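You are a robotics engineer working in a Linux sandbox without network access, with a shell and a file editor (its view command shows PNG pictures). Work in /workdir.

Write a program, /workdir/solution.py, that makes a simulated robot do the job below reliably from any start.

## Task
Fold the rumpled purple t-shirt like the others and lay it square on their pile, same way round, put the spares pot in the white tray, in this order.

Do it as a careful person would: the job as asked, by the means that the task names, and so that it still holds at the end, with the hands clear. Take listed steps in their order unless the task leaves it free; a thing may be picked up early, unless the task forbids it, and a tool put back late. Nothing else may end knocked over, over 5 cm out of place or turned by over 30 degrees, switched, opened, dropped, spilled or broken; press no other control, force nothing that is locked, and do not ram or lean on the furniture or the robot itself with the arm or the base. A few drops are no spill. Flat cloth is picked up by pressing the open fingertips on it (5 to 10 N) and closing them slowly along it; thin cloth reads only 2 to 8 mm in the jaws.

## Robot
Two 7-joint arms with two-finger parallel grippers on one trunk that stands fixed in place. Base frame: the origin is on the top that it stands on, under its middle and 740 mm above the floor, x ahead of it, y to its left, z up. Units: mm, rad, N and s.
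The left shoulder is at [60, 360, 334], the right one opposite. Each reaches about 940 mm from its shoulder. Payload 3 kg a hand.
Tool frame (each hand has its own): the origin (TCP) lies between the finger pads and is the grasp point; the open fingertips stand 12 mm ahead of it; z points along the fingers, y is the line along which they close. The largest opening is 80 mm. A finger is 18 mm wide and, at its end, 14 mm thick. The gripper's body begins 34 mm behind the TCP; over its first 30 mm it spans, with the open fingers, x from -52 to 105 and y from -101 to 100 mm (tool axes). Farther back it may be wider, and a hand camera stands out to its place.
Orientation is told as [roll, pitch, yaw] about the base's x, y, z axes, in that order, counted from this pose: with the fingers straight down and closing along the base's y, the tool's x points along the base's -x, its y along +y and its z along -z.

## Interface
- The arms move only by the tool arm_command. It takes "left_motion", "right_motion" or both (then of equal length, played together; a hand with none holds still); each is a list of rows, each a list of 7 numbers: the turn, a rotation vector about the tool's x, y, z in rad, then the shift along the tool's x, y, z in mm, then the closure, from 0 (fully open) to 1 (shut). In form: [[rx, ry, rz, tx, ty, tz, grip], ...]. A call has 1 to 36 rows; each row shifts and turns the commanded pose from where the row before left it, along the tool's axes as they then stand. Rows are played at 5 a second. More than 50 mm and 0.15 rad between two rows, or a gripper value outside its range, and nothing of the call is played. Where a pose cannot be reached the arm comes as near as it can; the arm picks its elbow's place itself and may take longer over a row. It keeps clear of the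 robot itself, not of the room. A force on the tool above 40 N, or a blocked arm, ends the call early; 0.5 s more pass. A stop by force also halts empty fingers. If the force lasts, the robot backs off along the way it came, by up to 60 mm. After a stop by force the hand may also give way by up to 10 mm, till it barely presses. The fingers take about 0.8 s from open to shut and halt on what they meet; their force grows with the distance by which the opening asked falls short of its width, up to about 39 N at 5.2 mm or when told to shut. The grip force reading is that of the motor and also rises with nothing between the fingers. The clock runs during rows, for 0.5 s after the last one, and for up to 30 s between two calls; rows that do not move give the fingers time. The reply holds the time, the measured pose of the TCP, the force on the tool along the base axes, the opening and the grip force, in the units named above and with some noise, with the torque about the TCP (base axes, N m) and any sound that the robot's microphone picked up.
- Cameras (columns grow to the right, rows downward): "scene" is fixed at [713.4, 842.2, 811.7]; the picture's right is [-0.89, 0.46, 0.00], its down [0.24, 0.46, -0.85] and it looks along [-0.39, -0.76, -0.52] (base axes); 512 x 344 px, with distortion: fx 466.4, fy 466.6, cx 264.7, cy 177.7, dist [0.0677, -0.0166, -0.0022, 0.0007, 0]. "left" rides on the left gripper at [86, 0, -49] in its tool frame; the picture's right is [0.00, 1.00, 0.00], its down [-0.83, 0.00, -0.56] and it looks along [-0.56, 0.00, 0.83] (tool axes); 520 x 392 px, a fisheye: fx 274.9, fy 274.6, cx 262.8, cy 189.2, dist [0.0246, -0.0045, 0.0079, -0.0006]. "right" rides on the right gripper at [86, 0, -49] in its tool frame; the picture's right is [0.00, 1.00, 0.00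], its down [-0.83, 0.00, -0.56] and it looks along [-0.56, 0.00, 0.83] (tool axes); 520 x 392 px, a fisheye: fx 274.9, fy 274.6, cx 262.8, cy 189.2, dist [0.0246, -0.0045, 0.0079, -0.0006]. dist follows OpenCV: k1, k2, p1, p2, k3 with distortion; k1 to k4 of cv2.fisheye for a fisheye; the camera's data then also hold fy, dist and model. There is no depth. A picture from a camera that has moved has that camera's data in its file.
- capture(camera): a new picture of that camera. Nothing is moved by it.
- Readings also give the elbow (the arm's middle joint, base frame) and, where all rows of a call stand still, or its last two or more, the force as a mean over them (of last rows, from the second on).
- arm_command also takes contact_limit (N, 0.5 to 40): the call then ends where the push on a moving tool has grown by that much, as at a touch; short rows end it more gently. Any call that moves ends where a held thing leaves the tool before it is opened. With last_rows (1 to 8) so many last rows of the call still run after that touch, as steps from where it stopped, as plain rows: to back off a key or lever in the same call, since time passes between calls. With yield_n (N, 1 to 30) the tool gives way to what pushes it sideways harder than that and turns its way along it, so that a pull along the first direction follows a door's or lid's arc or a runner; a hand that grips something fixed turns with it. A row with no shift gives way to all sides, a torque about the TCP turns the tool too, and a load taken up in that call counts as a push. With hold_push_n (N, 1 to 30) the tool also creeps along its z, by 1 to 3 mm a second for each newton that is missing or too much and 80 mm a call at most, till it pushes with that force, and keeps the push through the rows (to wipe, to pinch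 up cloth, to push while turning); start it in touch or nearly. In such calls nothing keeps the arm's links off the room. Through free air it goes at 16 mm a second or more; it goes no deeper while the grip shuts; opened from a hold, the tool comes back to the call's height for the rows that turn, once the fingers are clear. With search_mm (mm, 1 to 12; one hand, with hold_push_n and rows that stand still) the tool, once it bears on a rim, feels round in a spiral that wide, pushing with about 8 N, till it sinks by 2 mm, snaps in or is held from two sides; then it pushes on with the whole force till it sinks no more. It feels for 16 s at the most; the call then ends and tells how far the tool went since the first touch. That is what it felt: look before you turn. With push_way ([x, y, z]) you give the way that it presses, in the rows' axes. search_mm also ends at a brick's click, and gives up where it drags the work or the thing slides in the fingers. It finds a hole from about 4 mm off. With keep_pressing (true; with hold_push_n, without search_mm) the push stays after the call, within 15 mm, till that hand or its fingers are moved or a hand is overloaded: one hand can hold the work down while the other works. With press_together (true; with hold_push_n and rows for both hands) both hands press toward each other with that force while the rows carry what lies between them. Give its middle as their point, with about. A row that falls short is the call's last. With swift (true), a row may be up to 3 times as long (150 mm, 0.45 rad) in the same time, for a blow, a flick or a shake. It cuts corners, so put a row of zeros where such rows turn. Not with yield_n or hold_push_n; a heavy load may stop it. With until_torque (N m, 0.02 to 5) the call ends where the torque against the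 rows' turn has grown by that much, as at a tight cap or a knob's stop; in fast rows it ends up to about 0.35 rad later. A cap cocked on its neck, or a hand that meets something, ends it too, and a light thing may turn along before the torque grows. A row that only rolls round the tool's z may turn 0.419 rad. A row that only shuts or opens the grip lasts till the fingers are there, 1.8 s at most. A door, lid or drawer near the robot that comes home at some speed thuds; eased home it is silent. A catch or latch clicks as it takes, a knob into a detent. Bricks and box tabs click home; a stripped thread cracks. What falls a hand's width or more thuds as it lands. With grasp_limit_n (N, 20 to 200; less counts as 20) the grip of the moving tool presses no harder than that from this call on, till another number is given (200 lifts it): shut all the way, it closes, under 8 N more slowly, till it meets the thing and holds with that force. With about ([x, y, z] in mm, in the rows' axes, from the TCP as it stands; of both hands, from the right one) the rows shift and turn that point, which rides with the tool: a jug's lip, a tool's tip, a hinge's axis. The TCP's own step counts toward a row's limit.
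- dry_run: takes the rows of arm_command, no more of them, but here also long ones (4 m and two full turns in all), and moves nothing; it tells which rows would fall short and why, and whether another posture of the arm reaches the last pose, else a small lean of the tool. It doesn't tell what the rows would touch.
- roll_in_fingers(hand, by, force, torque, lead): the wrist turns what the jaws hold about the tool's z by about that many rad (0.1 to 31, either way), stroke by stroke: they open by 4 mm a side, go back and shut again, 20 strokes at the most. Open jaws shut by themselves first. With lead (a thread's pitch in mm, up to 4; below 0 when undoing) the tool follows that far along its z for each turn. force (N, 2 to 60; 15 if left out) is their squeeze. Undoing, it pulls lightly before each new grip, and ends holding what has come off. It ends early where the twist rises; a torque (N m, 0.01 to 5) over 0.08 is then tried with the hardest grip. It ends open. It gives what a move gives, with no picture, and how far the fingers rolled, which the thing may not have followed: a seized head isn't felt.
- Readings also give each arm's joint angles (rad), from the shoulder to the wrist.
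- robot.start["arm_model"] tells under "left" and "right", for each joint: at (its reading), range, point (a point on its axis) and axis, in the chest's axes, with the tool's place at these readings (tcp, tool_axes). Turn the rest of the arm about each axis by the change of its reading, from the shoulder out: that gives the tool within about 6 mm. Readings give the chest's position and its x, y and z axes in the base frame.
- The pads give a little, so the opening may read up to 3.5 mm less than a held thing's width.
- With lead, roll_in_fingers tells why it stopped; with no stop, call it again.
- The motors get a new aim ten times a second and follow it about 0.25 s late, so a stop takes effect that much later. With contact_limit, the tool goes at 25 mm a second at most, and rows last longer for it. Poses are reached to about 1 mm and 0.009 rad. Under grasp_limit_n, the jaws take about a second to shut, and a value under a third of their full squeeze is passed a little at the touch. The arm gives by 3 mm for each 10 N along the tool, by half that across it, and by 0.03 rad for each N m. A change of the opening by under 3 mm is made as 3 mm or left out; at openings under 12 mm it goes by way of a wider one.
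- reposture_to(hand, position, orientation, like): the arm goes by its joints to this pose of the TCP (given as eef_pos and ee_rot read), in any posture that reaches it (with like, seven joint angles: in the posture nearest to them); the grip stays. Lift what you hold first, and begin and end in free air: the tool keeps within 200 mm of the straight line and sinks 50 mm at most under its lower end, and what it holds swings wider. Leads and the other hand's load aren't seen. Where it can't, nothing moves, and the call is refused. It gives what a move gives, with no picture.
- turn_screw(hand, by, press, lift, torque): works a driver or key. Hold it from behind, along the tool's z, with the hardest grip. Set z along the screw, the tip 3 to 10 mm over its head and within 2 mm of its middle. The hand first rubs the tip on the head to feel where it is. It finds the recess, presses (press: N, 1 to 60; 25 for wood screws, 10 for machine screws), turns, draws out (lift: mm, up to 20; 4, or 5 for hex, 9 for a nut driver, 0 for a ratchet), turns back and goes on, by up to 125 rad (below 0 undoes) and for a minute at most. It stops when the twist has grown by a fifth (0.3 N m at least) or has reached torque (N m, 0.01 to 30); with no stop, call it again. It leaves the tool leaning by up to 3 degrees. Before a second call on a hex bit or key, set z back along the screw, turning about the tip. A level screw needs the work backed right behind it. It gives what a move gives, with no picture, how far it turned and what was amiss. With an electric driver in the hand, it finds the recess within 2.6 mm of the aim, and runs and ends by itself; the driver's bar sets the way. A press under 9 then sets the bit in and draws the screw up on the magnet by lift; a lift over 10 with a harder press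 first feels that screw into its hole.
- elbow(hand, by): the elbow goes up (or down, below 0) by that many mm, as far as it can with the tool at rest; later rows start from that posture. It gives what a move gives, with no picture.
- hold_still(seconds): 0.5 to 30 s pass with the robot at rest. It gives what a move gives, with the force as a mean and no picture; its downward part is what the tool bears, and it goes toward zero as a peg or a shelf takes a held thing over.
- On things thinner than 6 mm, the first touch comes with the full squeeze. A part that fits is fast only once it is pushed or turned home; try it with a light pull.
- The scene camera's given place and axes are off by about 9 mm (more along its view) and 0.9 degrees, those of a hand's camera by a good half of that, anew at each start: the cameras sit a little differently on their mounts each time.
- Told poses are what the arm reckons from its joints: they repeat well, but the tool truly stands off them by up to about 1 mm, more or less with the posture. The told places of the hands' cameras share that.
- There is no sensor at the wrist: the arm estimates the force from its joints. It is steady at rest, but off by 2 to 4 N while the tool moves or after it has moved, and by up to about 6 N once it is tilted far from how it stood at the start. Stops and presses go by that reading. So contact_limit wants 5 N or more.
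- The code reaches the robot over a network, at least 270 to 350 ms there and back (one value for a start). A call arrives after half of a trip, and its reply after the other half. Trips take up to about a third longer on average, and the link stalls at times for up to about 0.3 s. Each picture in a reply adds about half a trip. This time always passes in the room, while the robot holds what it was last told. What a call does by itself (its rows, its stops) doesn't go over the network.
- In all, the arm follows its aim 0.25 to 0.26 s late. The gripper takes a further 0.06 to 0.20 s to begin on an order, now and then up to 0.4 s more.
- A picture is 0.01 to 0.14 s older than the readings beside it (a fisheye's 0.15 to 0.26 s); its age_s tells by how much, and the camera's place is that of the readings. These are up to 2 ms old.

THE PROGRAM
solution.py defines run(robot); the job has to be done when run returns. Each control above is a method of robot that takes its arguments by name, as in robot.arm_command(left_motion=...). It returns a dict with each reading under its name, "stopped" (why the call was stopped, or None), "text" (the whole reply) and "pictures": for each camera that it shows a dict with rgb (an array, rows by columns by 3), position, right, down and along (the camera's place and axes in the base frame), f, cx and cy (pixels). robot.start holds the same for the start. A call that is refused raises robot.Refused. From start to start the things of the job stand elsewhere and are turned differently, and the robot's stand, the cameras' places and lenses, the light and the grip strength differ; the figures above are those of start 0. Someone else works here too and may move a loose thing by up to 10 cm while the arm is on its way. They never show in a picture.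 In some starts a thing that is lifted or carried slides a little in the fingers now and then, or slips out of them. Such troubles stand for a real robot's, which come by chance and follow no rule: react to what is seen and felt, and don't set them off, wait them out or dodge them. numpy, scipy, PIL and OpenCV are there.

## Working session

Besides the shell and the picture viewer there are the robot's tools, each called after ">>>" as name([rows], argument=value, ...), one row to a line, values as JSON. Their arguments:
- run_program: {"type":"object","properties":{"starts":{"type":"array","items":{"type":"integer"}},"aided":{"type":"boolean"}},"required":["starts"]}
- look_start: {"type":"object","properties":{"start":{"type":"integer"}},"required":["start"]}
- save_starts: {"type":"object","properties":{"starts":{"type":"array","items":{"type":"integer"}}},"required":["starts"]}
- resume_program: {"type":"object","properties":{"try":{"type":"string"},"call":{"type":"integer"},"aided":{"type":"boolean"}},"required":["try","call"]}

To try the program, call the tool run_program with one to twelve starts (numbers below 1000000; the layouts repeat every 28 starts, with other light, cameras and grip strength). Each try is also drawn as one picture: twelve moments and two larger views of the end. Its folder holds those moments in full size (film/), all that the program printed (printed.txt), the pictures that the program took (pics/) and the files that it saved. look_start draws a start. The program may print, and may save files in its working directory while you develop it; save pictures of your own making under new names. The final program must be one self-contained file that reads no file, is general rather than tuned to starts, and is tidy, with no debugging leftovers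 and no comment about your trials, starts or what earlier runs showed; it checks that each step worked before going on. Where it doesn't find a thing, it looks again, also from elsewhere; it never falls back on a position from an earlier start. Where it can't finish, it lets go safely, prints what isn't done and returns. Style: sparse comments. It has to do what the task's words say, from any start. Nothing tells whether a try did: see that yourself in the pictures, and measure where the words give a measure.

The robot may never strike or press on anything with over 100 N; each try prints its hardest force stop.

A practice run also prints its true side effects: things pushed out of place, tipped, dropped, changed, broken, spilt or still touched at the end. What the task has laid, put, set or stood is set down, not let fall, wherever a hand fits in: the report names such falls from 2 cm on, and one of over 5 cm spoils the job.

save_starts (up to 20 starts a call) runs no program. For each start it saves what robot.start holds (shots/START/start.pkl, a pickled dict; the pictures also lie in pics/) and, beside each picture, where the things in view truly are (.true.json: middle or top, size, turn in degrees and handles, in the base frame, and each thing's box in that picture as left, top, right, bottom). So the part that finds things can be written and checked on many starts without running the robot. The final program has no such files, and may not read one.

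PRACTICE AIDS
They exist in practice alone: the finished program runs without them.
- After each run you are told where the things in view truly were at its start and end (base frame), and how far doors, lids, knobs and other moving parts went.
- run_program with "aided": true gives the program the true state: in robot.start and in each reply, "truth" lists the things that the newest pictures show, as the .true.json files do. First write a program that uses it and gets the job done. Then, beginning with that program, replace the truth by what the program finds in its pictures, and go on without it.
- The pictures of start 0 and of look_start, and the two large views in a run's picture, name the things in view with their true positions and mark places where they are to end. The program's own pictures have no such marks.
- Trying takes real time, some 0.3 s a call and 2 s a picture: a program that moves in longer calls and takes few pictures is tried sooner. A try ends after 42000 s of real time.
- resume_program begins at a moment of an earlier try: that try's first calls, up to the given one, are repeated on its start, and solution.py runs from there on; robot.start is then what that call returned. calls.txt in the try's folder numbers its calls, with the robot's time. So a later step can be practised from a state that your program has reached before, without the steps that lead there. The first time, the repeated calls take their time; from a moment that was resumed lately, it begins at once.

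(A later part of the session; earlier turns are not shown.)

View /tmp/a.png

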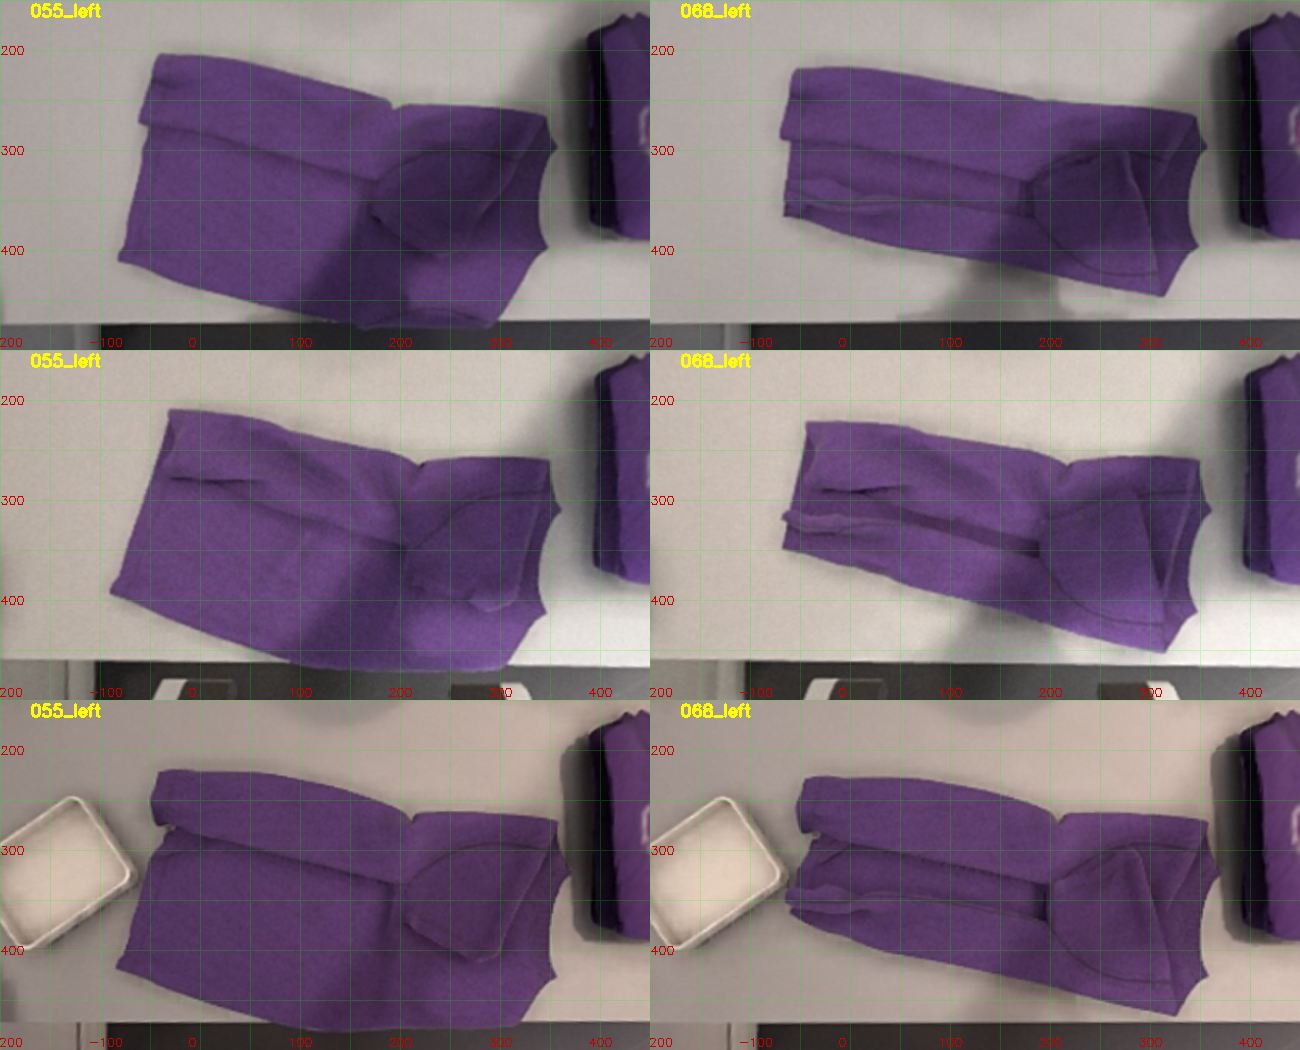

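```bash
cd /workdir; ls runs | head -22 | tr '\n' ' '; for r in 017 018 019 020; do echo "=== $r"; sed -n '/^def run/,$p' runs/${r}_start3/solution.py | cut -c1-220; done
```

```text
002_start1 004_start0 005_start0 006_start10 006_start14 006_start2 006_start21 006_start23 006_start24 006_start27 006_start4 007_start0 007_start10 007_start2 007_start4 008_start0 009_start0 010_start3 011_start3 012_start3 013_start0 013_start3 === 017
def run(robot):
    try:
        main(robot)
    except Exception:
        import traceback
        log(traceback.format_exc()[-500:])


def pinch(g, goals, z=12.3):
    ways = [{h: ([*p, 40],) for h, p in goals.items()}, {**{h: ([*p, 21],) for h, p in goals.items()}, "n": 2}, {**{h: ([*p, z],) for h, p in goals.items()}, "n": 3}, {**{h: (None, None, 1.0) for h in goals}, "n": 2}]
    paths = chain2(g, ways)
    g.play({h: paths[h] for h in goals})


def settle(g, h, p, Q):
    s = 1 if h == "left" else -1
    w = np.asarray(p) - 210 * Q[:, 2]
    q1 = -s * np.arctan2(w[1] - 360 * s, w[0] - 60)
    yaw = np.arctan2(-Q[0, 1], Q[1, 1])
    if s * yaw > 1.8:
        yaw -= s * 2 * np.pi
    t = time.time()
    g.last = r = g.robot.reposture_to(hand=h, position=[float(v) for v in p], orientation=[float(v) for v in euler(Q)], like=[float(q1), 0.0, 0.0, 2.1, 0.0, 1.3, float(q1 + s * yaw)])
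    g.cmd[h] = np.array(p, float), Q
    log(f"  settle {h} t={r['clock']} real={time.time()-t:.1f} pos={r[h+'_eef_pos']} q={np.round(r[h+'_joint angles'],1).tolist()}")


def side(az, lean):
    return Rot.from_euler("z", az, degrees=True).as_matrix() @ tool(90, 0, lean)


def project(pic, P):
    P = np.asarray(P, float)
    d = P - np.asarray(pic["position"])
    x, y, z = d @ np.asarray(pic["right"]), d @ np.asarray(pic["down"]), d @ np.asarray(pic["along"])
    k = np.asarray(pic["dist"], float)
    if pic["model"] == "fisheye":
        r = np.hypot(x, y) + 1e-9
        t = np.arctan2(r, z)
        s = t * (1 + k[0] * t**2 + k[1] * t**4 + k[2] * t**6 + k[3] * t**8) / r
        a, b = x * s, y * s
    else:
        x, y = x / np.maximum(z, 1e-6), y / np.maximum(z, 1e-6)
        r2 = np.minimum(x * x + y * y, 2.0)
        s = 1 + k[0] * r2 + k[1] * r2**2 + k[4] * r2**3
        a = x * s + 2 * k[2] * x * y + k[3] * (r2 + 2 * x * x)
        b = y * s + k[2] * (r2 + 2 * y * y) + 2 * k[3] * x * y
    return np.stack([a * pic["f"] + pic["cx"], b * pic["fy"] + pic["cy"]], -1)


def rays(pic, uv):
    uv = np.asarray(uv, float)
    a, b = (uv[..., 0] - pic["cx"]) / pic["f"], (uv[..., 1] - pic["cy"]) / pic["fy"]
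    k = np.asarray(pic["dist"], float)
    if pic["model"] == "fisheye":
        r = np.hypot(a, b) + 1e-9
        t = r.copy()
        for _ in range(8):
            t = r / (1 + k[0] * t**2 + k[1] * t**4 + k[2] * t**6 + k[3] * t**8)
        v = np.stack([a / r * np.sin(t), b / r * np.sin(t), np.cos(t)], -1)
    else:
        x, y = a, b
        for _ in range(8):
            r2 = x * x + y * y
            s = 1 + k[0] * r2 + k[1] * r2**2 + k[4] * r2**3
            x, y = (a - 2 * k[2] * x * y - k[3] * (r2 + 2 * x * x)) / s, (b - k[2] * (r2 + 2 * y * y) - 2 * k[3] * x * y) / s
        v = np.stack([x, y, np.ones_like(x)], -1)
        v /= np.linalg.norm(v, axis=-1, keepdims=True)
    return v @ np.array([pic["right"], pic["down"], pic["along"]], float)


def on_plane(pic, uv, z):
    d = rays(pic, uv)
    o = np.asarray(pic["position"], float)
    return o + d * ((z - o[2]) / d[..., 2])[..., None]


GRID_X, GRID_Y = np.arange(-60.0, 640.0), np.arange(-860.0, 740.0)


def tints(pic):
    """Blue and red against green (log ratios), with the light's colour taken out."""
    im = cv2.GaussianBlur(np.asarray(pic["rgb"], np.float32), (0, 0), 0.7) + 4
    r, g, b = np.moveaxis(np.log(im), 2, 0)
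    u, v = b - g, r - g
    pale = (im.mean(2) > 80) & (im.max(2) < 250) & (np.abs(u) < 0.25) & (np.abs(v) < 0.3)
    if pale.sum() > 500:
        u, v = u - np.median(u[pale]), v - np.median(v[pale])
    return u, v


def purple(pic):
    u, v = tints(pic)
    return np.minimum(u, 1.8 * v)


def from_above(pic, image, z):
    X, Y = np.meshgrid(GRID_X, GRID_Y, indexing="ij")
    uv = project(pic, np.stack([X, Y, np.full_like(X, z)], -1)).astype(np.float32)
    return cv2.remap(image, uv[..., 0], uv[..., 1], cv2.INTER_LINEAR)


def outline(mask):
    """Outline of the largest patch of a mask on the table grid, as x, y."""
    cs = cv2.findContours(mask.astype(np.uint8), cv2.RETR_EXTERNAL, cv2.CHAIN_APPROX_NONE)[0]
    c = max(cs, key=cv2.contourArea)[:, 0]
    return np.stack([GRID_X[c[:, 1]], GRID_Y[c[:, 0]]], 1)


def cloth_outline(pic, y_max, z=4.0):
    return outline((from_above(pic, purple(pic), z) > 0.24) & (GRID_Y < y_max))


def farthest(pts, d):
    return pts[np.argmax(pts @ np.asarray(d, float))]


def unit(v):
    return np.asarray(v, float) / np.linalg.norm(v)


def far_flap(g):
    T = g.truth
    tip, hem, neck = (np.array(v) for v in (T["own_corners"][3], T["own_corners"][0], T["neck"]))
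    d = (neck - hem)[:2]
    a = np.arctan2(d[1], d[0]) - np.arctan2(140, 411)
    U = np.array([np.cos(a), np.sin(a)]); V = np.array([U[1], -U[0]])
    at = lambda u, v: neck[:2] + u * U + v * V
    f = unit([-0.6, -0.8, 0])
    Q = aim(f, [0, 0, 1])
    P = tip + [0, 0, 14]
    hp = hem[:2] + 14 * U - 8 * V
    g.play(chain2(g, [{"left": ([600, 330, 200], tool(40, 20), 0.0), "right": ([*hp, 90], tool(90))}, {"left": ([600, 380, 0], aim([-.5, -.7, -.4], [0, 0, 1]))}, {"left": (P - 110 * f, Q)}]))
    g.play({"left": chain(g, "left", [(P + 3 * f, None, None, 5), (None, None, 1.0, 1)])})
    pinch(g, {"right": hp})
    L = -P[2] - 12
    u = (np.array([475 - P[2], P[1]]) - neck[:2]) @ U - 8
    arc = lambda deg, dy: [474 + L * np.sin(d2r(deg)), P[1] + dy, -L * np.cos(d2r(deg))]
    e = at(u, -8); r = at(-397, 72); fl = at(u, 98); fr = at(-397, 100)
    ways = [{"left": (arc(40, 0), spun(Q, 25))},
            {"left": (arc(85, 0), spun(aim([-.5, -.85, -.1], [0, 0, 1]), 65))},
            {"left": (arc(130, 3), spun(aim([-.3, -.9, -.3], [0, 0, 1]), 110)), "right": ([*(hp - 3 * V), 24],)},
            {"left": (np.array(arc(170, 12)) + [0, 0, 10], tool(-90, 25, -50)), "right": ([*(hp - 15 * V), 34],)},
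            {"left": ([*fl, 120], tool(-120, 15, -40)), "right": ([*fr, 40],)},
            {"left": ([*(fl + e) / 2, 102], tool(-155, 15, -30)), "right": ([*(fr + r) / 2, 37], tool(90, -5))},
            {"left": ([*e, 52], tool(-180, 10, -20)), "right": ([*r, 28], tool(90, -10))}]
    g.play(chain2(g, ways, step=35))
    g.play(chain2(g, [{"left": (None, None, 0.4), "right": (None, None, 0.4), "n": 1}, {h: (g.cmd[h][0] + [-15, 0, 70],) for h in HANDS},
                      {"left": ([420, 260, 200], tool(-160, 20), 0.4), "right": ([400, -180, 200], tool(40, 10), 0.4)}]))
    settle(g, "left", *g.look_pose([360, 165, 430]))


def leaning(V, lean, tip=0.0):
    V3 = np.array([*V, 0.0])
    return Rot.from_rotvec(np.cross([0, 0, 1], V3) * d2r(lean)).as_matrix() @ aim([0, 0, -1], V3)


def half(g):
    o = cloth_outline(g.shot("left"), 385, 8)
    neck = np.array(g.truth["neck"][:2])
    low = o[o[:, 1] < o[:, 1].min() + 60]
    U = unit(neck - (low.max(0) + low.min(0)) / 2); V = np.array([U[1], -U[0]])
    at = lambda u, v=0: neck + u * U + v * V
    uv = np.stack([(o - neck) @ U, (o - neck) @ V], 1)
    uh = uv[np.abs(uv[:, 1]) < 10, 0].min()
    end = uv[(uv[:, 0] < uh + 50), 1]
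    vs = {"right": end.min() + 22, "left": end.max() - 22}
    log("hem u", uh, "v", vs)
    Qs = {"right": leaning(-V, 8), "left": leaning(V, 25)}
    g.move("left", [480, 100, 200], tool(-90, 20))
    g.play(chain2(g, [{"left": ([*at(uh + 6, vs["left"] + 60), 120], Qs["left"])}, {h: ([*at(uh - 2, vs[h]), 70], Qs[h], 0.55) for h in HANDS}]))
    pinch(g, {h: at(uh - 2, vs[h]) for h in HANDS}, 14.5)
    def both(u, z):
        return {h: ([*at(u, vs[h]), z],) for h in HANDS}
    g.play(chain2(g, [both(uh + 25, 55), both(uh + 90, 110), both(uh + 190, 135)]))
    g.shot("left"); g.shot("right")
    g.play(chain2(g, [both(-120, 100), both(-62, 48), {h: (None, None, 0.3) for h in HANDS} | {"n": 1}, both(-45, 120), {"right": ([330, 50, 220],), "left": ([480, 320, 200],)}, {"right": ([450, -50, 220], tool(20, 10)),
    settle(g, "right", [560, 20, 170], side(35, 56))
    settle(g, "left", *g.look_pose([360, 230, 400]))
    o = cloth_outline(g.shot("left"), 385, 12)
    return neck, U, V, o


def main(robot):
    g = Rig(robot)
    g.grip = {h: 0.4 for h in HANDS}
    g.shot("left")
    far_flap(g)
    neck, U, V, o = half(g)
    yaw = np.degrees(np.arctan2(-U[0], U[1]))
    uv = np.stack([(o - neck) @ U, (o - neck) @ V], 1)
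    uf = uv[np.abs(uv[:, 1]) < 40, 0].min()
    near = uv[uv[:, 0] < uf + 50]
    vm = (near[:, 1].min() + near[:, 1].max()) / 2
    log("fold u", uf, "vm", vm, "width", np.ptp(near[:, 1]))
    p = neck + (uf + 14) * U + vm * V
    g.move("left", [*p, 80], tool(yaw), 0.2)
    g.play({"left": chain(g, "left", [([*p, 45],), ([*p, 14], None, None, 6), (None, None, 1.0, 2)])})
    g.play({"left": chain(g, "left", [([*(p + 15 * U), 70],), ([*(p + 70 * U), 180], tool(yaw, 10)), ([*(p + 100 * U + [40, 0]), 310], tool(yaw, 20))])})
    g.shot("right")
    g.play({"left": chain(g, "left", [([400, 485, 320], tool(-90, 35)), ([250, 490, 300], tool(-90, 55)), ([175, 490, 275], tool(-90, 65))])})
    g.shot("right")
    g.play({"left": chain(g, "left", [([175, 490, 250],), ([215, 487, 225], tool(-90, 60)), ([290, 485, 160], tool(-90, 55)), ([345, 485, 105], tool(-90, 50)), ([372, 485, 68], tool(-90, 50))])})
    g.shot("right")
    g.play({"left": chain(g, "left", [(None, None, 0.55, 1), ([420, 485, 110],), ([440, 485, 200], tool(-70, 35)), g.look_pose([350, 485, 400])])})
    g.shot("left"); g.shot("right")
=== 018
def run(robot):
    try:
        main(robot)
    except Exception:
        import traceback
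        log(traceback.format_exc()[-500:])


def pinch(g, goals, z=12.3):
    ways = [{h: ([*p, 40],) for h, p in goals.items()}, {**{h: ([*p, 21],) for h, p in goals.items()}, "n": 2}, {**{h: ([*p, z],) for h, p in goals.items()}, "n": 3}, {**{h: (None, None, 1.0) for h in goals}, "n": 2}]
    paths = chain2(g, ways)
    g.play({h: paths[h] for h in goals})


def settle(g, h, p, Q):
    s = 1 if h == "left" else -1
    w = np.asarray(p) - 210 * Q[:, 2]
    q1 = -s * np.arctan2(w[1] - 360 * s, w[0] - 60)
    yaw = np.arctan2(-Q[0, 1], Q[1, 1])
    if s * yaw > 1.8:
        yaw -= s * 2 * np.pi
    t = time.time()
    g.last = r = g.robot.reposture_to(hand=h, position=[float(v) for v in p], orientation=[float(v) for v in euler(Q)], like=[float(q1), 0.0, 0.0, 2.1, 0.0, 1.3, float(q1 + s * yaw)])
    g.cmd[h] = np.array(p, float), Q
    log(f"  settle {h} t={r['clock']} real={time.time()-t:.1f} pos={r[h+'_eef_pos']} q={np.round(r[h+'_joint angles'],1).tolist()}")


def side(az, lean):
    return Rot.from_euler("z", az, degrees=True).as_matrix() @ tool(90, 0, lean)


def project(pic, P):
    P = np.asarray(P, float)
    d = P - np.asarray(pic["position"])
    x, y, z = d @ np.asarray(pic["right"]), d @ np.asarray(pic["down"]), d @ np.asarray(pic["along"])
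    k = np.asarray(pic["dist"], float)
    if pic["model"] == "fisheye":
        r = np.hypot(x, y) + 1e-9
        t = np.arctan2(r, z)
        s = t * (1 + k[0] * t**2 + k[1] * t**4 + k[2] * t**6 + k[3] * t**8) / r
        a, b = x * s, y * s
    else:
        x, y = x / np.maximum(z, 1e-6), y / np.maximum(z, 1e-6)
        r2 = np.minimum(x * x + y * y, 2.0)
        s = 1 + k[0] * r2 + k[1] * r2**2 + k[4] * r2**3
        a = x * s + 2 * k[2] * x * y + k[3] * (r2 + 2 * x * x)
        b = y * s + k[2] * (r2 + 2 * y * y) + 2 * k[3] * x * y
    return np.stack([a * pic["f"] + pic["cx"], b * pic["fy"] + pic["cy"]], -1)


def rays(pic, uv):
    uv = np.asarray(uv, float)
    a, b = (uv[..., 0] - pic["cx"]) / pic["f"], (uv[..., 1] - pic["cy"]) / pic["fy"]
    k = np.asarray(pic["dist"], float)
    if pic["model"] == "fisheye":
        r = np.hypot(a, b) + 1e-9
        t = r.copy()
        for _ in range(8):
            t = r / (1 + k[0] * t**2 + k[1] * t**4 + k[2] * t**6 + k[3] * t**8)
        v = np.stack([a / r * np.sin(t), b / r * np.sin(t), np.cos(t)], -1)
    else:
        x, y = a, b
        for _ in range(8):
            r2 = x * x + y * y
            s = 1 + k[0] * r2 + k[1] * r2**2 + k[4] * r2**3
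            x, y = (a - 2 * k[2] * x * y - k[3] * (r2 + 2 * x * x)) / s, (b - k[2] * (r2 + 2 * y * y) - 2 * k[3] * x * y) / s
        v = np.stack([x, y, np.ones_like(x)], -1)
        v /= np.linalg.norm(v, axis=-1, keepdims=True)
    return v @ np.array([pic["right"], pic["down"], pic["along"]], float)


def on_plane(pic, uv, z):
    d = rays(pic, uv)
    o = np.asarray(pic["position"], float)
    return o + d * ((z - o[2]) / d[..., 2])[..., None]


GRID_X, GRID_Y = np.arange(-60.0, 640.0), np.arange(-860.0, 740.0)


def tints(pic):
    """Blue and red against green (log ratios), with the light's colour taken out."""
    im = cv2.GaussianBlur(np.asarray(pic["rgb"], np.float32), (0, 0), 0.7) + 4
    r, g, b = np.moveaxis(np.log(im), 2, 0)
    u, v = b - g, r - g
    pale = (im.mean(2) > 80) & (im.max(2) < 250) & (np.abs(u) < 0.25) & (np.abs(v) < 0.3)
    if pale.sum() > 500:
        u, v = u - np.median(u[pale]), v - np.median(v[pale])
    return u, v


def purple(pic):
    u, v = tints(pic)
    return np.minimum(u, 1.8 * v)


def from_above(pic, image, z):
    X, Y = np.meshgrid(GRID_X, GRID_Y, indexing="ij")
    uv = project(pic, np.stack([X, Y, np.full_like(X, z)], -1)).astype(np.float32)
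    return cv2.remap(image, uv[..., 0], uv[..., 1], cv2.INTER_LINEAR)


def outline(mask):
    """Outline of the largest patch of a mask on the table grid, as x, y."""
    cs = cv2.findContours(mask.astype(np.uint8), cv2.RETR_EXTERNAL, cv2.CHAIN_APPROX_NONE)[0]
    c = max(cs, key=cv2.contourArea)[:, 0]
    return np.stack([GRID_X[c[:, 1]], GRID_Y[c[:, 0]]], 1)


def cloth_outline(pic, y_max, z=4.0):
    return outline((from_above(pic, purple(pic), z) > 0.24) & (GRID_Y < y_max))


def farthest(pts, d):
    return pts[np.argmax(pts @ np.asarray(d, float))]


def unit(v):
    return np.asarray(v, float) / np.linalg.norm(v)


def far_flap(g):
    T = g.truth
    tip, hem, neck = (np.array(v) for v in (T["own_corners"][3], T["own_corners"][0], T["neck"]))
    d = (neck - hem)[:2]
    a = np.arctan2(d[1], d[0]) - np.arctan2(140, 411)
    U = np.array([np.cos(a), np.sin(a)]); V = np.array([U[1], -U[0]])
    at = lambda u, v: neck[:2] + u * U + v * V
    f = unit([-0.6, -0.8, 0])
    Q = aim(f, [0, 0, 1])
    P = tip + [0, 0, 14]
    hp = hem[:2] + 14 * U - 8 * V
    g.play(chain2(g, [{"left": ([600, 330, 200], tool(40, 20), 0.0), "right": ([*hp, 90], tool(90))}, {"left": ([600, 380, 0], aim([-.5, -.7, -.4], [0, 0, 1]))}, {"left": (P - 110 * f, Q)}]))
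    g.play({"left": chain(g, "left", [(P + 3 * f, None, None, 5), (None, None, 1.0, 1)])})
    pinch(g, {"right": hp})
    L = -P[2] - 12
    u = (np.array([475 - P[2], P[1]]) - neck[:2]) @ U - 8
    arc = lambda deg, dy: [474 + L * np.sin(d2r(deg)), P[1] + dy, -L * np.cos(d2r(deg))]
    F = aim([-.31, -.85, -.42], [0, 0, 1]); u += 7
    e = at(u, -2); r = at(-397, 66); fl = at(u, 98); fr = at(-397, 100)
< truncated lines 349-396 >
...h: 0.4 for h in HANDS}
    g.shot("left")
    far_flap(g)
    neck, U, V, o = half(g)
    yaw = np.degrees(np.arctan2(-U[0], U[1]))
    uv = np.stack([(o - neck) @ U, (o - neck) @ V], 1)
    uf = uv[np.abs(uv[:, 1]) < 40, 0].min()
    near = uv[uv[:, 0] < uf + 50]
    vm = (near[:, 1].min() + near[:, 1].max()) / 2
    log("fold u", uf, "vm", vm, "width", np.ptp(near[:, 1]))
    p = neck + (uf + 14) * U + vm * V
    g.move("left", [*p, 80], tool(yaw), 0.2)
    g.play({"left": chain(g, "left", [([*p, 45],), ([*p, 14], None, None, 6), (None, None, 1.0, 2)])})
    g.play({"left": chain(g, "left", [([*(p + 15 * U), 70],), ([*(p + 70 * U), 180], tool(yaw, 10)), ([*(p + 100 * U + [40, 0]), 310], tool(yaw, 20))])})
    g.shot("right")
    g.play({"left": chain(g, "left", [([400, 485, 320], tool(-90, 35)), ([250, 490, 300], tool(-90, 55)), ([175, 490, 275], tool(-90, 65))])})
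    g.shot("right")
    g.play({"left": chain(g, "left", [([175, 490, 250],), ([215, 487, 225], tool(-90, 60)), ([290, 485, 160], tool(-90, 55)), ([345, 485, 105], tool(-90, 50)), ([372, 485, 68], tool(-90, 50))])})
    g.shot("right")
    g.play({"left": chain(g, "left", [(None, None, 0.55, 1), ([420, 485, 110],), ([440, 485, 200], tool(-70, 35)), g.look_pose([350, 485, 400])])})
    g.shot("left"); g.shot("right")
=== 019
def run(robot):
    try:
        main(robot)
    except Exception:
        import traceback
        log(traceback.format_exc()[-500:])


def pinch(g, goals, z=12.3):
    ways = [{h: ([*p, 40],) for h, p in goals.items()}, {**{h: ([*p, 21],) for h, p in goals.items()}, "n": 2}, {**{h: ([*p, z],) for h, p in goals.items()}, "n": 3}, {**{h: (None, None, 1.0) for h in goals}, "n": 2}]
    paths = chain2(g, ways)
    g.play({h: paths[h] for h in goals})


def settle(g, h, p, Q):
    s = 1 if h == "left" else -1
    w = np.asarray(p) - 210 * Q[:, 2]
    q1 = -s * np.arctan2(w[1] - 360 * s, w[0] - 60)
    yaw = np.arctan2(-Q[0, 1], Q[1, 1])
    if s * yaw > 1.8:
        yaw -= s * 2 * np.pi
    t = time.time()
    g.last = r = g.robot.reposture_to(hand=h, position=[float(v) for v in p], orientation=[float(v) for v in euler(Q)], like=[float(q1), 0.0, 0.0, 2.1, 0.0, 1.3, float(q1 + s * yaw)])
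    g.cmd[h] = np.array(p, float), Q
    log(f"  settle {h} t={r['clock']} real={time.time()-t:.1f} pos={r[h+'_eef_pos']} q={np.round(r[h+'_joint angles'],1).tolist()}")


def side(az, lean):
    return Rot.from_euler("z", az, degrees=True).as_matrix() @ tool(90, 0, lean)


def project(pic, P):
    P = np.asarray(P, float)
    d = P - np.asarray(pic["position"])
    x, y, z = d @ np.asarray(pic["right"]), d @ np.asarray(pic["down"]), d @ np.asarray(pic["along"])
    k = np.asarray(pic["dist"], float)
    if pic["model"] == "fisheye":
        r = np.hypot(x, y) + 1e-9
        t = np.arctan2(r, z)
        s = t * (1 + k[0] * t**2 + k[1] * t**4 + k[2] * t**6 + k[3] * t**8) / r
        a, b = x * s, y * s
    else:
        x, y = x / np.maximum(z, 1e-6), y / np.maximum(z, 1e-6)
        r2 = np.minimum(x * x + y * y, 2.0)
        s = 1 + k[0] * r2 + k[1] * r2**2 + k[4] * r2**3
        a = x * s + 2 * k[2] * x * y + k[3] * (r2 + 2 * x * x)
        b = y * s + k[2] * (r2 + 2 * y * y) + 2 * k[3] * x * y
    return np.stack([a * pic["f"] + pic["cx"], b * pic["fy"] + pic["cy"]], -1)


def rays(pic, uv):
    uv = np.asarray(uv, float)
    a, b = (uv[..., 0] - pic["cx"]) / pic["f"], (uv[..., 1] - pic["cy"]) / pic["fy"]
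    k = np.asarray(pic["dist"], float)
    if pic["model"] == "fisheye":
        r = np.hypot(a, b) + 1e-9
        t = r.copy()
        for _ in range(8):
            t = r / (1 + k[0] * t**2 + k[1] * t**4 + k[2] * t**6 + k[3] * t**8)
        v = np.stack([a / r * np.sin(t), b / r * np.sin(t), np.cos(t)], -1)
    else:
        x, y = a, b
        for _ in range(8):
            r2 = x * x + y * y
            s = 1 + k[0] * r2 + k[1] * r2**2 + k[4] * r2**3
            x, y = (a - 2 * k[2] * x * y - k[3] * (r2 + 2 * x * x)) / s, (b - k[2] * (r2 + 2 * y * y) - 2 * k[3] * x * y) / s
        v = np.stack([x, y, np.ones_like(x)], -1)
        v /= np.linalg.norm(v, axis=-1, keepdims=True)
    return v @ np.array([pic["right"], pic["down"], pic["along"]], float)


def on_plane(pic, uv, z):
    d = rays(pic, uv)
    o = np.asarray(pic["position"], float)
    return o + d * ((z - o[2]) / d[..., 2])[..., None]


GRID_X, GRID_Y = np.arange(-60.0, 640.0), np.arange(-860.0, 740.0)


def tints(pic):
    """Blue and red against green (log ratios), with the light's colour taken out."""
    im = cv2.GaussianBlur(np.asarray(pic["rgb"], np.float32), (0, 0), 0.7) + 4
    r, g, b = np.moveaxis(np.log(im), 2, 0)
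    u, v = b - g, r - g
    pale = (im.mean(2) > 80) & (im.max(2) < 250) & (np.abs(u) < 0.25) & (np.abs(v) < 0.3)
    if pale.sum() > 500:
        u, v = u - np.median(u[pale]), v - np.median(v[pale])
    return u, v


def purple(pic):
    u, v = tints(pic)
    return np.minimum(u, 1.8 * v)


def from_above(pic, image, z):
    X, Y = np.meshgrid(GRID_X, GRID_Y, indexing="ij")
    uv = project(pic, np.stack([X, Y, np.full_like(X, z)], -1)).astype(np.float32)
    return cv2.remap(image, uv[..., 0], uv[..., 1], cv2.INTER_LINEAR)


def outline(mask):
    """Outline of the largest patch of a mask on the table grid, as x, y."""
    cs = cv2.findContours(mask.astype(np.uint8), cv2.RETR_EXTERNAL, cv2.CHAIN_APPROX_NONE)[0]
    c = max(cs, key=cv2.contourArea)[:, 0]
    return np.stack([GRID_X[c[:, 1]], GRID_Y[c[:, 0]]], 1)


def cloth_outline(pic, y_max, z=4.0):
    return outline((from_above(pic, purple(pic), z) > 0.24) & (GRID_Y < y_max))


def farthest(pts, d):
    return pts[np.argmax(pts @ np.asarray(d, float))]


def unit(v):
    return np.asarray(v, float) / np.linalg.norm(v)


def leaning(V, lean):
    V3 = np.array([*V, 0.0])
    return Rot.from_rotvec(np.cross([0, 0, 1], V3) * d2r(lean)).as_matrix() @ aim([0, 0, -1], V3)


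def pair(c, yaw, half, z, leanL, leanR, pitch):
    c = np.asarray(c, float)
    U = np.array([np.cos(d2r(yaw)), np.sin(d2r(yaw))]); V = np.array([U[1], -U[0]])
    P = Rot.from_rotvec(np.cross([0, 0, 1], [*U, 0]) * d2r(pitch)).as_matrix()
    return {"left": ([*(c - half * V), z], P @ leaning(-V, leanL)), "right": ([*(c + half * V), z], P @ leaning(V, leanR))}


def main(robot):
    g = Rig(robot)
    g.grip = {h: 0.3 for h in HANDS}
    o = cloth_outline(g.shot("left"), 385, 12)
    neck = np.array(g.truth["neck"][:2])
    U = unit([np.cos(d2r(81.5)), np.sin(d2r(81.5))]); V = np.array([U[1], -U[0]])
    uv = np.stack([(o - neck) @ U, (o - neck) @ V], 1)
    uf = uv[np.abs(uv[:, 1]) < 70, 0].min()
    near = uv[uv[:, 0] < uf + 50]
    vm = (near[:, 1].min() + near[:, 1].max()) / 2
    H = np.ptp(near[:, 1]) / 2 - 24
    log("fold u", uf, "vm", vm, "width", np.ptp(near[:, 1]))
    c = neck + (uf + 10) * U + vm * V
    yaw = 81.5
    w = pair(c, yaw, H, 90, -12, 32, 0)
    settle(g, "right", w["right"][0] + np.array([110, -110, 60]), w["right"][1])
    g.play(chain2(g, [{h: (*w[h], 0.3) for h in HANDS}]))
    pinch(g, {h: np.array(w[h][0][:2]) for h in HANDS}, 14.5)
    g.play(chain2(g, [pair(c + 8 * U, yaw, H, 50, -12, 32, 0), pair(c + 50 * U + [20, 0], 75, H, 150, -12, 32, 0), pair([400, 220], 55, H, 280, -5, 32, 5), pair([400, 260], 15, H, 315, 0, 38, 20)]))
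    g.shot("scene")
    g.play(chain2(g, [pair([330, 400], 0, H, 315, 0, 40, 35), pair([250, 485], 0, H, 305, 0, 40, 50), pair([175, 485], 0, H, 280, 0, 38, 60)]))
    g.shot("scene"); g.shot("left"); g.shot("right")
    g.play(chain2(g, [pair([175, 485], 0, H, 255, 0, 38, 60), pair([215, 485], 0, H, 230, 0, 38, 55), pair([290, 485], 0, H, 165, 0, 40, 45), pair([345, 485], 0, H, 110, 0, 40, 38), pair([375, 485], 0, H, 72, 0, 40, 35)]
    g.shot("scene"); g.shot("left"); g.shot("right")
    g.play(chain2(g, [{h: (None, None, 0.55) for h in HANDS} | {"n": 1}, pair([410, 485], 0, H, 115, 0, 45, 35), {"right": ([430, 200, 220],), "left": ([440, 520, 220], tool(-70, 35))}]))
    settle(g, "right", [560, 20, 170], side(35, 56))
    settle(g, "left", *g.look_pose([350, 485, 400]))
    g.shot("left"); g.shot("right"); g.shot("scene")
=== 020
def run(robot):
    try:
        main(robot)
    except Exception:
        import traceback
        log(traceback.format_exc()[-500:])


def pinch(g, goals, z=12.3):
    ways = [{h: ([*p, 40],) for h, p in goals.items()}, {**{h: ([*p, 21],) for h, p in goals.items()}, "n": 2}, {**{h: ([*p, z],) for h, p in goals.items()}, "n": 3}, {**{h: (None, None, 1.0) for h in goals}, "n": 2}]
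    paths = chain2(g, ways)
    g.play({h: paths[h] for h in goals})


def settle(g, h, p, Q):
    s = 1 if h == "left" else -1
    w = np.asarray(p) - 210 * Q[:, 2]
    q1 = -s * np.arctan2(w[1] - 360 * s, w[0] - 60)
    yaw = np.arctan2(-Q[0, 1], Q[1, 1])
    if s * yaw > 1.8:
        yaw -= s * 2 * np.pi
    t = time.time()
    g.last = r = g.robot.reposture_to(hand=h, position=[float(v) for v in p], orientation=[float(v) for v in euler(Q)], like=[float(q1), 0.0, 0.0, 2.1, 0.0, 1.3, float(q1 + s * yaw)])
    g.cmd[h] = np.array(p, float), Q
    log(f"  settle {h} t={r['clock']} real={time.time()-t:.1f} pos={r[h+'_eef_pos']} q={np.round(r[h+'_joint angles'],1).tolist()}")


def side(az, lean):
    return Rot.from_euler("z", az, degrees=True).as_matrix() @ tool(90, 0, lean)


def project(pic, P):
    P = np.asarray(P, float)
    d = P - np.asarray(pic["position"])
    x, y, z = d @ np.asarray(pic["right"]), d @ np.asarray(pic["down"]), d @ np.asarray(pic["along"])
    k = np.asarray(pic["dist"], float)
    if pic["model"] == "fisheye":
        r = np.hypot(x, y) + 1e-9
        t = np.arctan2(r, z)
        s = t * (1 + k[0] * t**2 + k[1] * t**4 + k[2] * t**6 + k[3] * t**8) / r
        a, b = x * s, y * s
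    else:
        x, y = x / np.maximum(z, 1e-6), y / np.maximum(z, 1e-6)
        r2 = np.minimum(x * x + y * y, 2.0)
        s = 1 + k[0] * r2 + k[1] * r2**2 + k[4] * r2**3
        a = x * s + 2 * k[2] * x * y + k[3] * (r2 + 2 * x * x)
        b = y * s + k[2] * (r2 + 2 * y * y) + 2 * k[3] * x * y
    return np.stack([a * pic["f"] + pic["cx"], b * pic["fy"] + pic["cy"]], -1)


def rays(pic, uv):
    uv = np.asarray(uv, float)
    a, b = (uv[..., 0] - pic["cx"]) / pic["f"], (uv[..., 1] - pic["cy"]) / pic["fy"]
    k = np.asarray(pic["dist"], float)
    if pic["model"] == "fisheye":
        r = np.hypot(a, b) + 1e-9
        t = r.copy()
        for _ in range(8):
            t = r / (1 + k[0] * t**2 + k[1] * t**4 + k[2] * t**6 + k[3] * t**8)
        v = np.stack([a / r * np.sin(t), b / r * np.sin(t), np.cos(t)], -1)
    else:
        x, y = a, b
        for _ in range(8):
            r2 = x * x + y * y
            s = 1 + k[0] * r2 + k[1] * r2**2 + k[4] * r2**3
            x, y = (a - 2 * k[2] * x * y - k[3] * (r2 + 2 * x * x)) / s, (b - k[2] * (r2 + 2 * y * y) - 2 * k[3] * x * y) / s
        v = np.stack([x, y, np.ones_like(x)], -1)
        v /= np.linalg.norm(v, axis=-1, keepdims=True)
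    return v @ np.array([pic["right"], pic["down"], pic["along"]], float)


def on_plane(pic, uv, z):
    d = rays(pic, uv)
    o = np.asarray(pic["position"], float)
    return o + d * ((z - o[2]) / d[..., 2])[..., None]


GRID_X, GRID_Y = np.arange(-60.0, 640.0), np.arange(-860.0, 740.0)


def tints(pic):
    """Blue and red against green (log ratios), with the light's colour taken out."""
    im = cv2.GaussianBlur(np.asarray(pic["rgb"], np.float32), (0, 0), 0.7) + 4
    r, g, b = np.moveaxis(np.log(im), 2, 0)
    u, v = b - g, r - g
    pale = (im.mean(2) > 80) & (im.max(2) < 250) & (np.abs(u) < 0.25) & (np.abs(v) < 0.3)
    if pale.sum() > 500:
        u, v = u - np.median(u[pale]), v - np.median(v[pale])
    return u, v


def purple(pic):
    u, v = tints(pic)
    return np.minimum(u, 1.8 * v)


def from_above(pic, image, z):
    X, Y = np.meshgrid(GRID_X, GRID_Y, indexing="ij")
    uv = project(pic, np.stack([X, Y, np.full_like(X, z)], -1)).astype(np.float32)
    return cv2.remap(image, uv[..., 0], uv[..., 1], cv2.INTER_LINEAR)


def outline(mask):
    """Outline of the largest patch of a mask on the table grid, as x, y."""
    cs = cv2.findContours(mask.astype(np.uint8), cv2.RETR_EXTERNAL, cv2.CHAIN_APPROX_NONE)[0]
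    c = max(cs, key=cv2.contourArea)[:, 0]
    return np.stack([GRID_X[c[:, 1]], GRID_Y[c[:, 0]]], 1)


def cloth_outline(pic, y_max, z=4.0):
    return outline((from_above(pic, purple(pic), z) > 0.24) & (GRID_Y < y_max))


def farthest(pts, d):
    return pts[np.argmax(pts @ np.asarray(d, float))]


def unit(v):
    return np.asarray(v, float) / np.linalg.norm(v)


def leaning(V, lean):
    V3 = np.array([*V, 0.0])
    return Rot.from_rotvec(np.cross([0, 0, 1], V3) * d2r(lean)).as_matrix() @ aim([0, 0, -1], V3)


def pair(c, yaw, half, z, leanL, leanR, pitch):
    c = np.asarray(c, float)
    U = np.array([np.cos(d2r(yaw)), np.sin(d2r(yaw))]); V = np.array([U[1], -U[0]])
    P = Rot.from_rotvec(np.cross([0, 0, 1], [*U, 0]) * d2r(pitch)).as_matrix()
    return {"left": ([*(c - half * V), z], P @ leaning(-V, leanL)), "right": ([*(c + half * V), z], P @ leaning(V, leanR))}


def main(robot):
    g = Rig(robot)
    g.grip = {h: 0.3 for h in HANDS}
    o = cloth_outline(g.shot("left"), 385, 12)
    neck = np.array(g.truth["neck"][:2])
    U = unit([np.cos(d2r(81.5)), np.sin(d2r(81.5))]); V = np.array([U[1], -U[0]])
    uv = np.stack([(o - neck) @ U, (o - neck) @ V], 1)
    uf = uv[np.abs(uv[:, 1]) < 70, 0].min()
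    near = uv[uv[:, 0] < uf + 50]
    vm = (near[:, 1].min() + near[:, 1].max()) / 2
    H = np.ptp(near[:, 1]) / 2 - 20
    log("fold u", uf, "vm", vm, "width", np.ptp(near[:, 1]))
    c = neck + (uf + 10) * U + vm * V
    yaw = 81.5
    w = pair(c, yaw, H, 90, -7, 35, 0)
    settle(g, "right", w["right"][0] + np.array([110, -110, 60]), w["right"][1])
    g.move("left", *w["left"], 0.3)
    g.play(chain2(g, [{h: (*w[h], 0.3) for h in HANDS}]))
    pinch(g, {h: np.array(w[h][0][:2]) for h in HANDS}, 14.5)
    g.play(chain2(g, [pair(c + 8 * U, yaw, H, 50, -7, 35, 0), pair(c + 50 * U + [20, 0], 75, H, 150, -7, 35, 0), pair([400, 220], 55, H, 280, -3, 35, 5), pair([400, 260], 15, H, 315, 0, 38, 20)]))
    g.shot("scene")
    g.play(chain2(g, [pair([330, 400], 0, H, 315, 0, 40, 35), pair([250, 485], 0, H, 305, 0, 40, 50), pair([175, 485], 0, H, 280, 0, 38, 60)]))
    g.shot("scene"); g.shot("left"); g.shot("right")
    g.play(chain2(g, [pair([175, 485], 0, H, 255, 0, 38, 60), pair([215, 485], 0, H, 230, 0, 38, 55), pair([290, 485], 0, H, 165, 0, 40, 45), pair([345, 485], 0, H, 110, 0, 40, 38), pair([375, 485], 0, H, 72, 0, 40, 35)]
    g.shot("scene"); g.shot("left"); g.shot("right")
    g.play(chain2(g, [{h: (None, None, 0.55) for h in HANDS} | {"n": 1}, pair([410, 485], 0, H, 115, 0, 45, 35), {"right": ([430, 200, 220],), "left": ([440, 520, 220], tool(-70, 35))}]))
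    settle(g, "right", [560, 20, 170], side(35, 56))
    settle(g, "left", *g.look_pose([350, 485, 400]))
    g.shot("left"); g.shot("right"); g.shot("scene")
```

```bash
cd /workdir; sed -n '/^def half/,/^def main/p' runs/018_start3/solution.py | cut -c1-200 | sed -n 9,20p; sed -n '/hem u/,$p' runs/018_start3/log.txt | head -14 | cut -c1-190; ls runs/018_start3/pics | grep png | tr '\n' ' '; ls runs/020_start3/pics | grep png | tr '\n' ' '
```

```text
    end = uv[(uv[:, 0] < uh + 50), 1]
    vs = {"right": end.min() + 22, "left": end.max() - 22}
    log("hem u", uh, "v", vs)
    Qs = {"right": leaning(-V, 8), "left": leaning(V, 32)}
    g.move("left", [500, 130, 200], tool(-90, 20))
    g.play(chain2(g, [{"left": ([*at(uh + 6, vs["left"] + 130), 120], Qs["left"]), "right": ([*at(uh - 2, vs["right"]), 90], Qs["right"])}, {h: ([*at(uh - 2, vs[h]), 70], Qs[h], 0.55) for h in HANDS}]
    pinch(g, {h: at(uh - 2, vs[h]) for h in HANDS}, 14.5)
    def both(u, z):
        return {h: ([*at(u, vs[h]), z],) for h in HANDS}
    g.play(chain2(g, [both(uh + 25, 55), both(uh + 90, 110), both(uh + 190, 135)]))
    g.shot("left"); g.shot("right")
    g.play(chain2(g, [both(-120, 100), both(-62, 48), {h: (None, None, 0.3) for h in HANDS} | {"n": 1}, both(-45, 120), {"right": ([330, 50, 220],), "left": ([480, 320, 200],)}, {"right": ([450, -50, 
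hem u -403.7589452681197 v {'right': np.float64(-66.20149674081293), 'left': np.float64(58.96964691815673)}
  left n=13 t=99.9 real=2.3 pos=[499.9, 129.8, 200.2] rot=[-0.347, -0.002, -1.573] F=[1.0, 0.3, 0.0] w=46.4 q=[0.7, 0.2, -0.3, 2.1, 0.2, 1.1, -1.3] el=[182.0, 285.0, 628.0] off=0.3 stop=None
  left n=18 t=104.9 real=3.1 pos=[369.3, -46.9, 69.9] rot=[0.0, -0.56, 3.009] F=[0.8, 0.1, -0.9] w=35.3 q=[0.7, 0.6, 0.1, 2.0, 0.3, 1.1, -2.7] el=[234.0, 201.0, 560.0] off=0.2 stop=None
  right n=18 t=104.9 real=3.1 pos=[247.1, -30.2, 68.8] rot=[0.002, -0.143, -0.134] F=[-2.5, -1.6, -1.1] w=35.3 q=[0.7, 0.2, 0.2, 2.7, -0.8, 0.2, 1.9] el=[145.0, -258.0, 632.0] off=2.4 stop=N
  left n=8 t=108.9 real=30.3 pos=[371.0, -47.8, 18.7] rot=[0.005, -0.555, 3.009] F=[-0.8, 2.1, 12.2] w=2.7 q=[0.7, 0.7, 0.1, 2.0, 0.3, 1.0, -2.7] el=[253.0, 186.0, 531.0] off=4.7 stop=None
  right n=8 t=108.9 real=30.3 pos=[247.6, -28.4, 16.7] rot=[0.005, -0.143, -0.133] F=[-0.7, 0.8, 10.6] w=3.4 q=[1.2, 0.4, -0.2, 2.7, -0.9, 0.1, 2.0] el=[150.0, -191.0, 599.0] off=4.0 stop=No
  left n=7 t=111.1 real=18.0 pos=[394.1, 143.9, 134.6] rot=[0.003, -0.557, 3.007] F=[0.1, -0.4, -0.5] w=2.7 q=[0.5, 0.2, -0.0, 2.4, 0.2, 1.1, -2.9] el=[184.0, 293.0, 629.0] off=0.7 stop=None
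  right n=7 t=111.1 real=18.0 pos=[272.3, 160.6, 133.2] rot=[0.004, -0.141, -0.133] F=[-0.6, -1.7, -1.7] w=3.4 q=[1.1, 0.3, 0.1, 2.2, -0.3, 0.6, 1.6] el=[138.0, -195.0, 605.0] off=2.8 stop=N
  capture left real=3.8
       [[357.0, 152.0, 133.0], [299.0, 151.0, 144.0], [387.0, 285.0, 12.0], [317.0, 286.0, 22.0]] neck [361.0, 357.0, 2.0] open 0.34 top 144.0
  capture right real=4.7
       [[357.0, 152.0, 133.0], [299.0, 151.0, 144.0], [387.0, 285.0, 12.0], [317.0, 286.0, 22.0]] neck [361.0, 357.0, 2.0] open 0.34 top 144.0
  left n=22 t=117.8 real=30.9 pos=[480.7, 319.2, 200.3] rot=[-0.229, -0.261, -2.416] F=[0.6, -1.2, -1.1] w=55.9 q=[0.3, 0.0, -0.2, 2.4, 0.0, 1.1, -2.4] el=[147.0, 351.0, 649.0] off=1.1 stop=
  right n=22 t=117.8 real=30.9 pos=[451.4, -49.9, 219.6] rot=[0.058, 0.162, 0.356] F=[0.4, -0.8, -1.0] w=55.9 q=[0.7, 0.1, -0.1, 2.3, 0.1, 0.9, 0.2] el=[145.0, -295.0, 643.0] off=1.5 stop=No
028_left.png 036_left.png 040_left.png 047_left.png 048_right.png 054_left.png 059_right.png 062_right.png 064_right.png 067_left.png 068_right.png 055_left.png 063_scene.png 065_scene.png 066_left.png 067_right.png 069_scene.png 070_left.png 071_right.png 076_left.png 077_right.png 078_scene.png 
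```

```bash
cd /workdir; python3 dev/vz.py /tmp/b.png 2 8 150 500 -200 450 1.0 runs/018_start3/pics/028_left.png runs/018_start3/pics/040_left.png runs/018_start3/pics/054_left.png; python3 dev/vz.py /tmp/c.png 2 55 100 450 330 640 1.0 runs/020_start3/pics/076_left.png runs/025_start3/pics/017_left.png;  python3 - <<'E'
import cv2
a=cv2.imread('/tmp/b.png');c=cv2.imread('/tmp/c.png'); a[350:700,650:650+c.shape[1]]=c; cv2.imwrite('/tmp/a.png',a)
E
```

```text
(no output)
```

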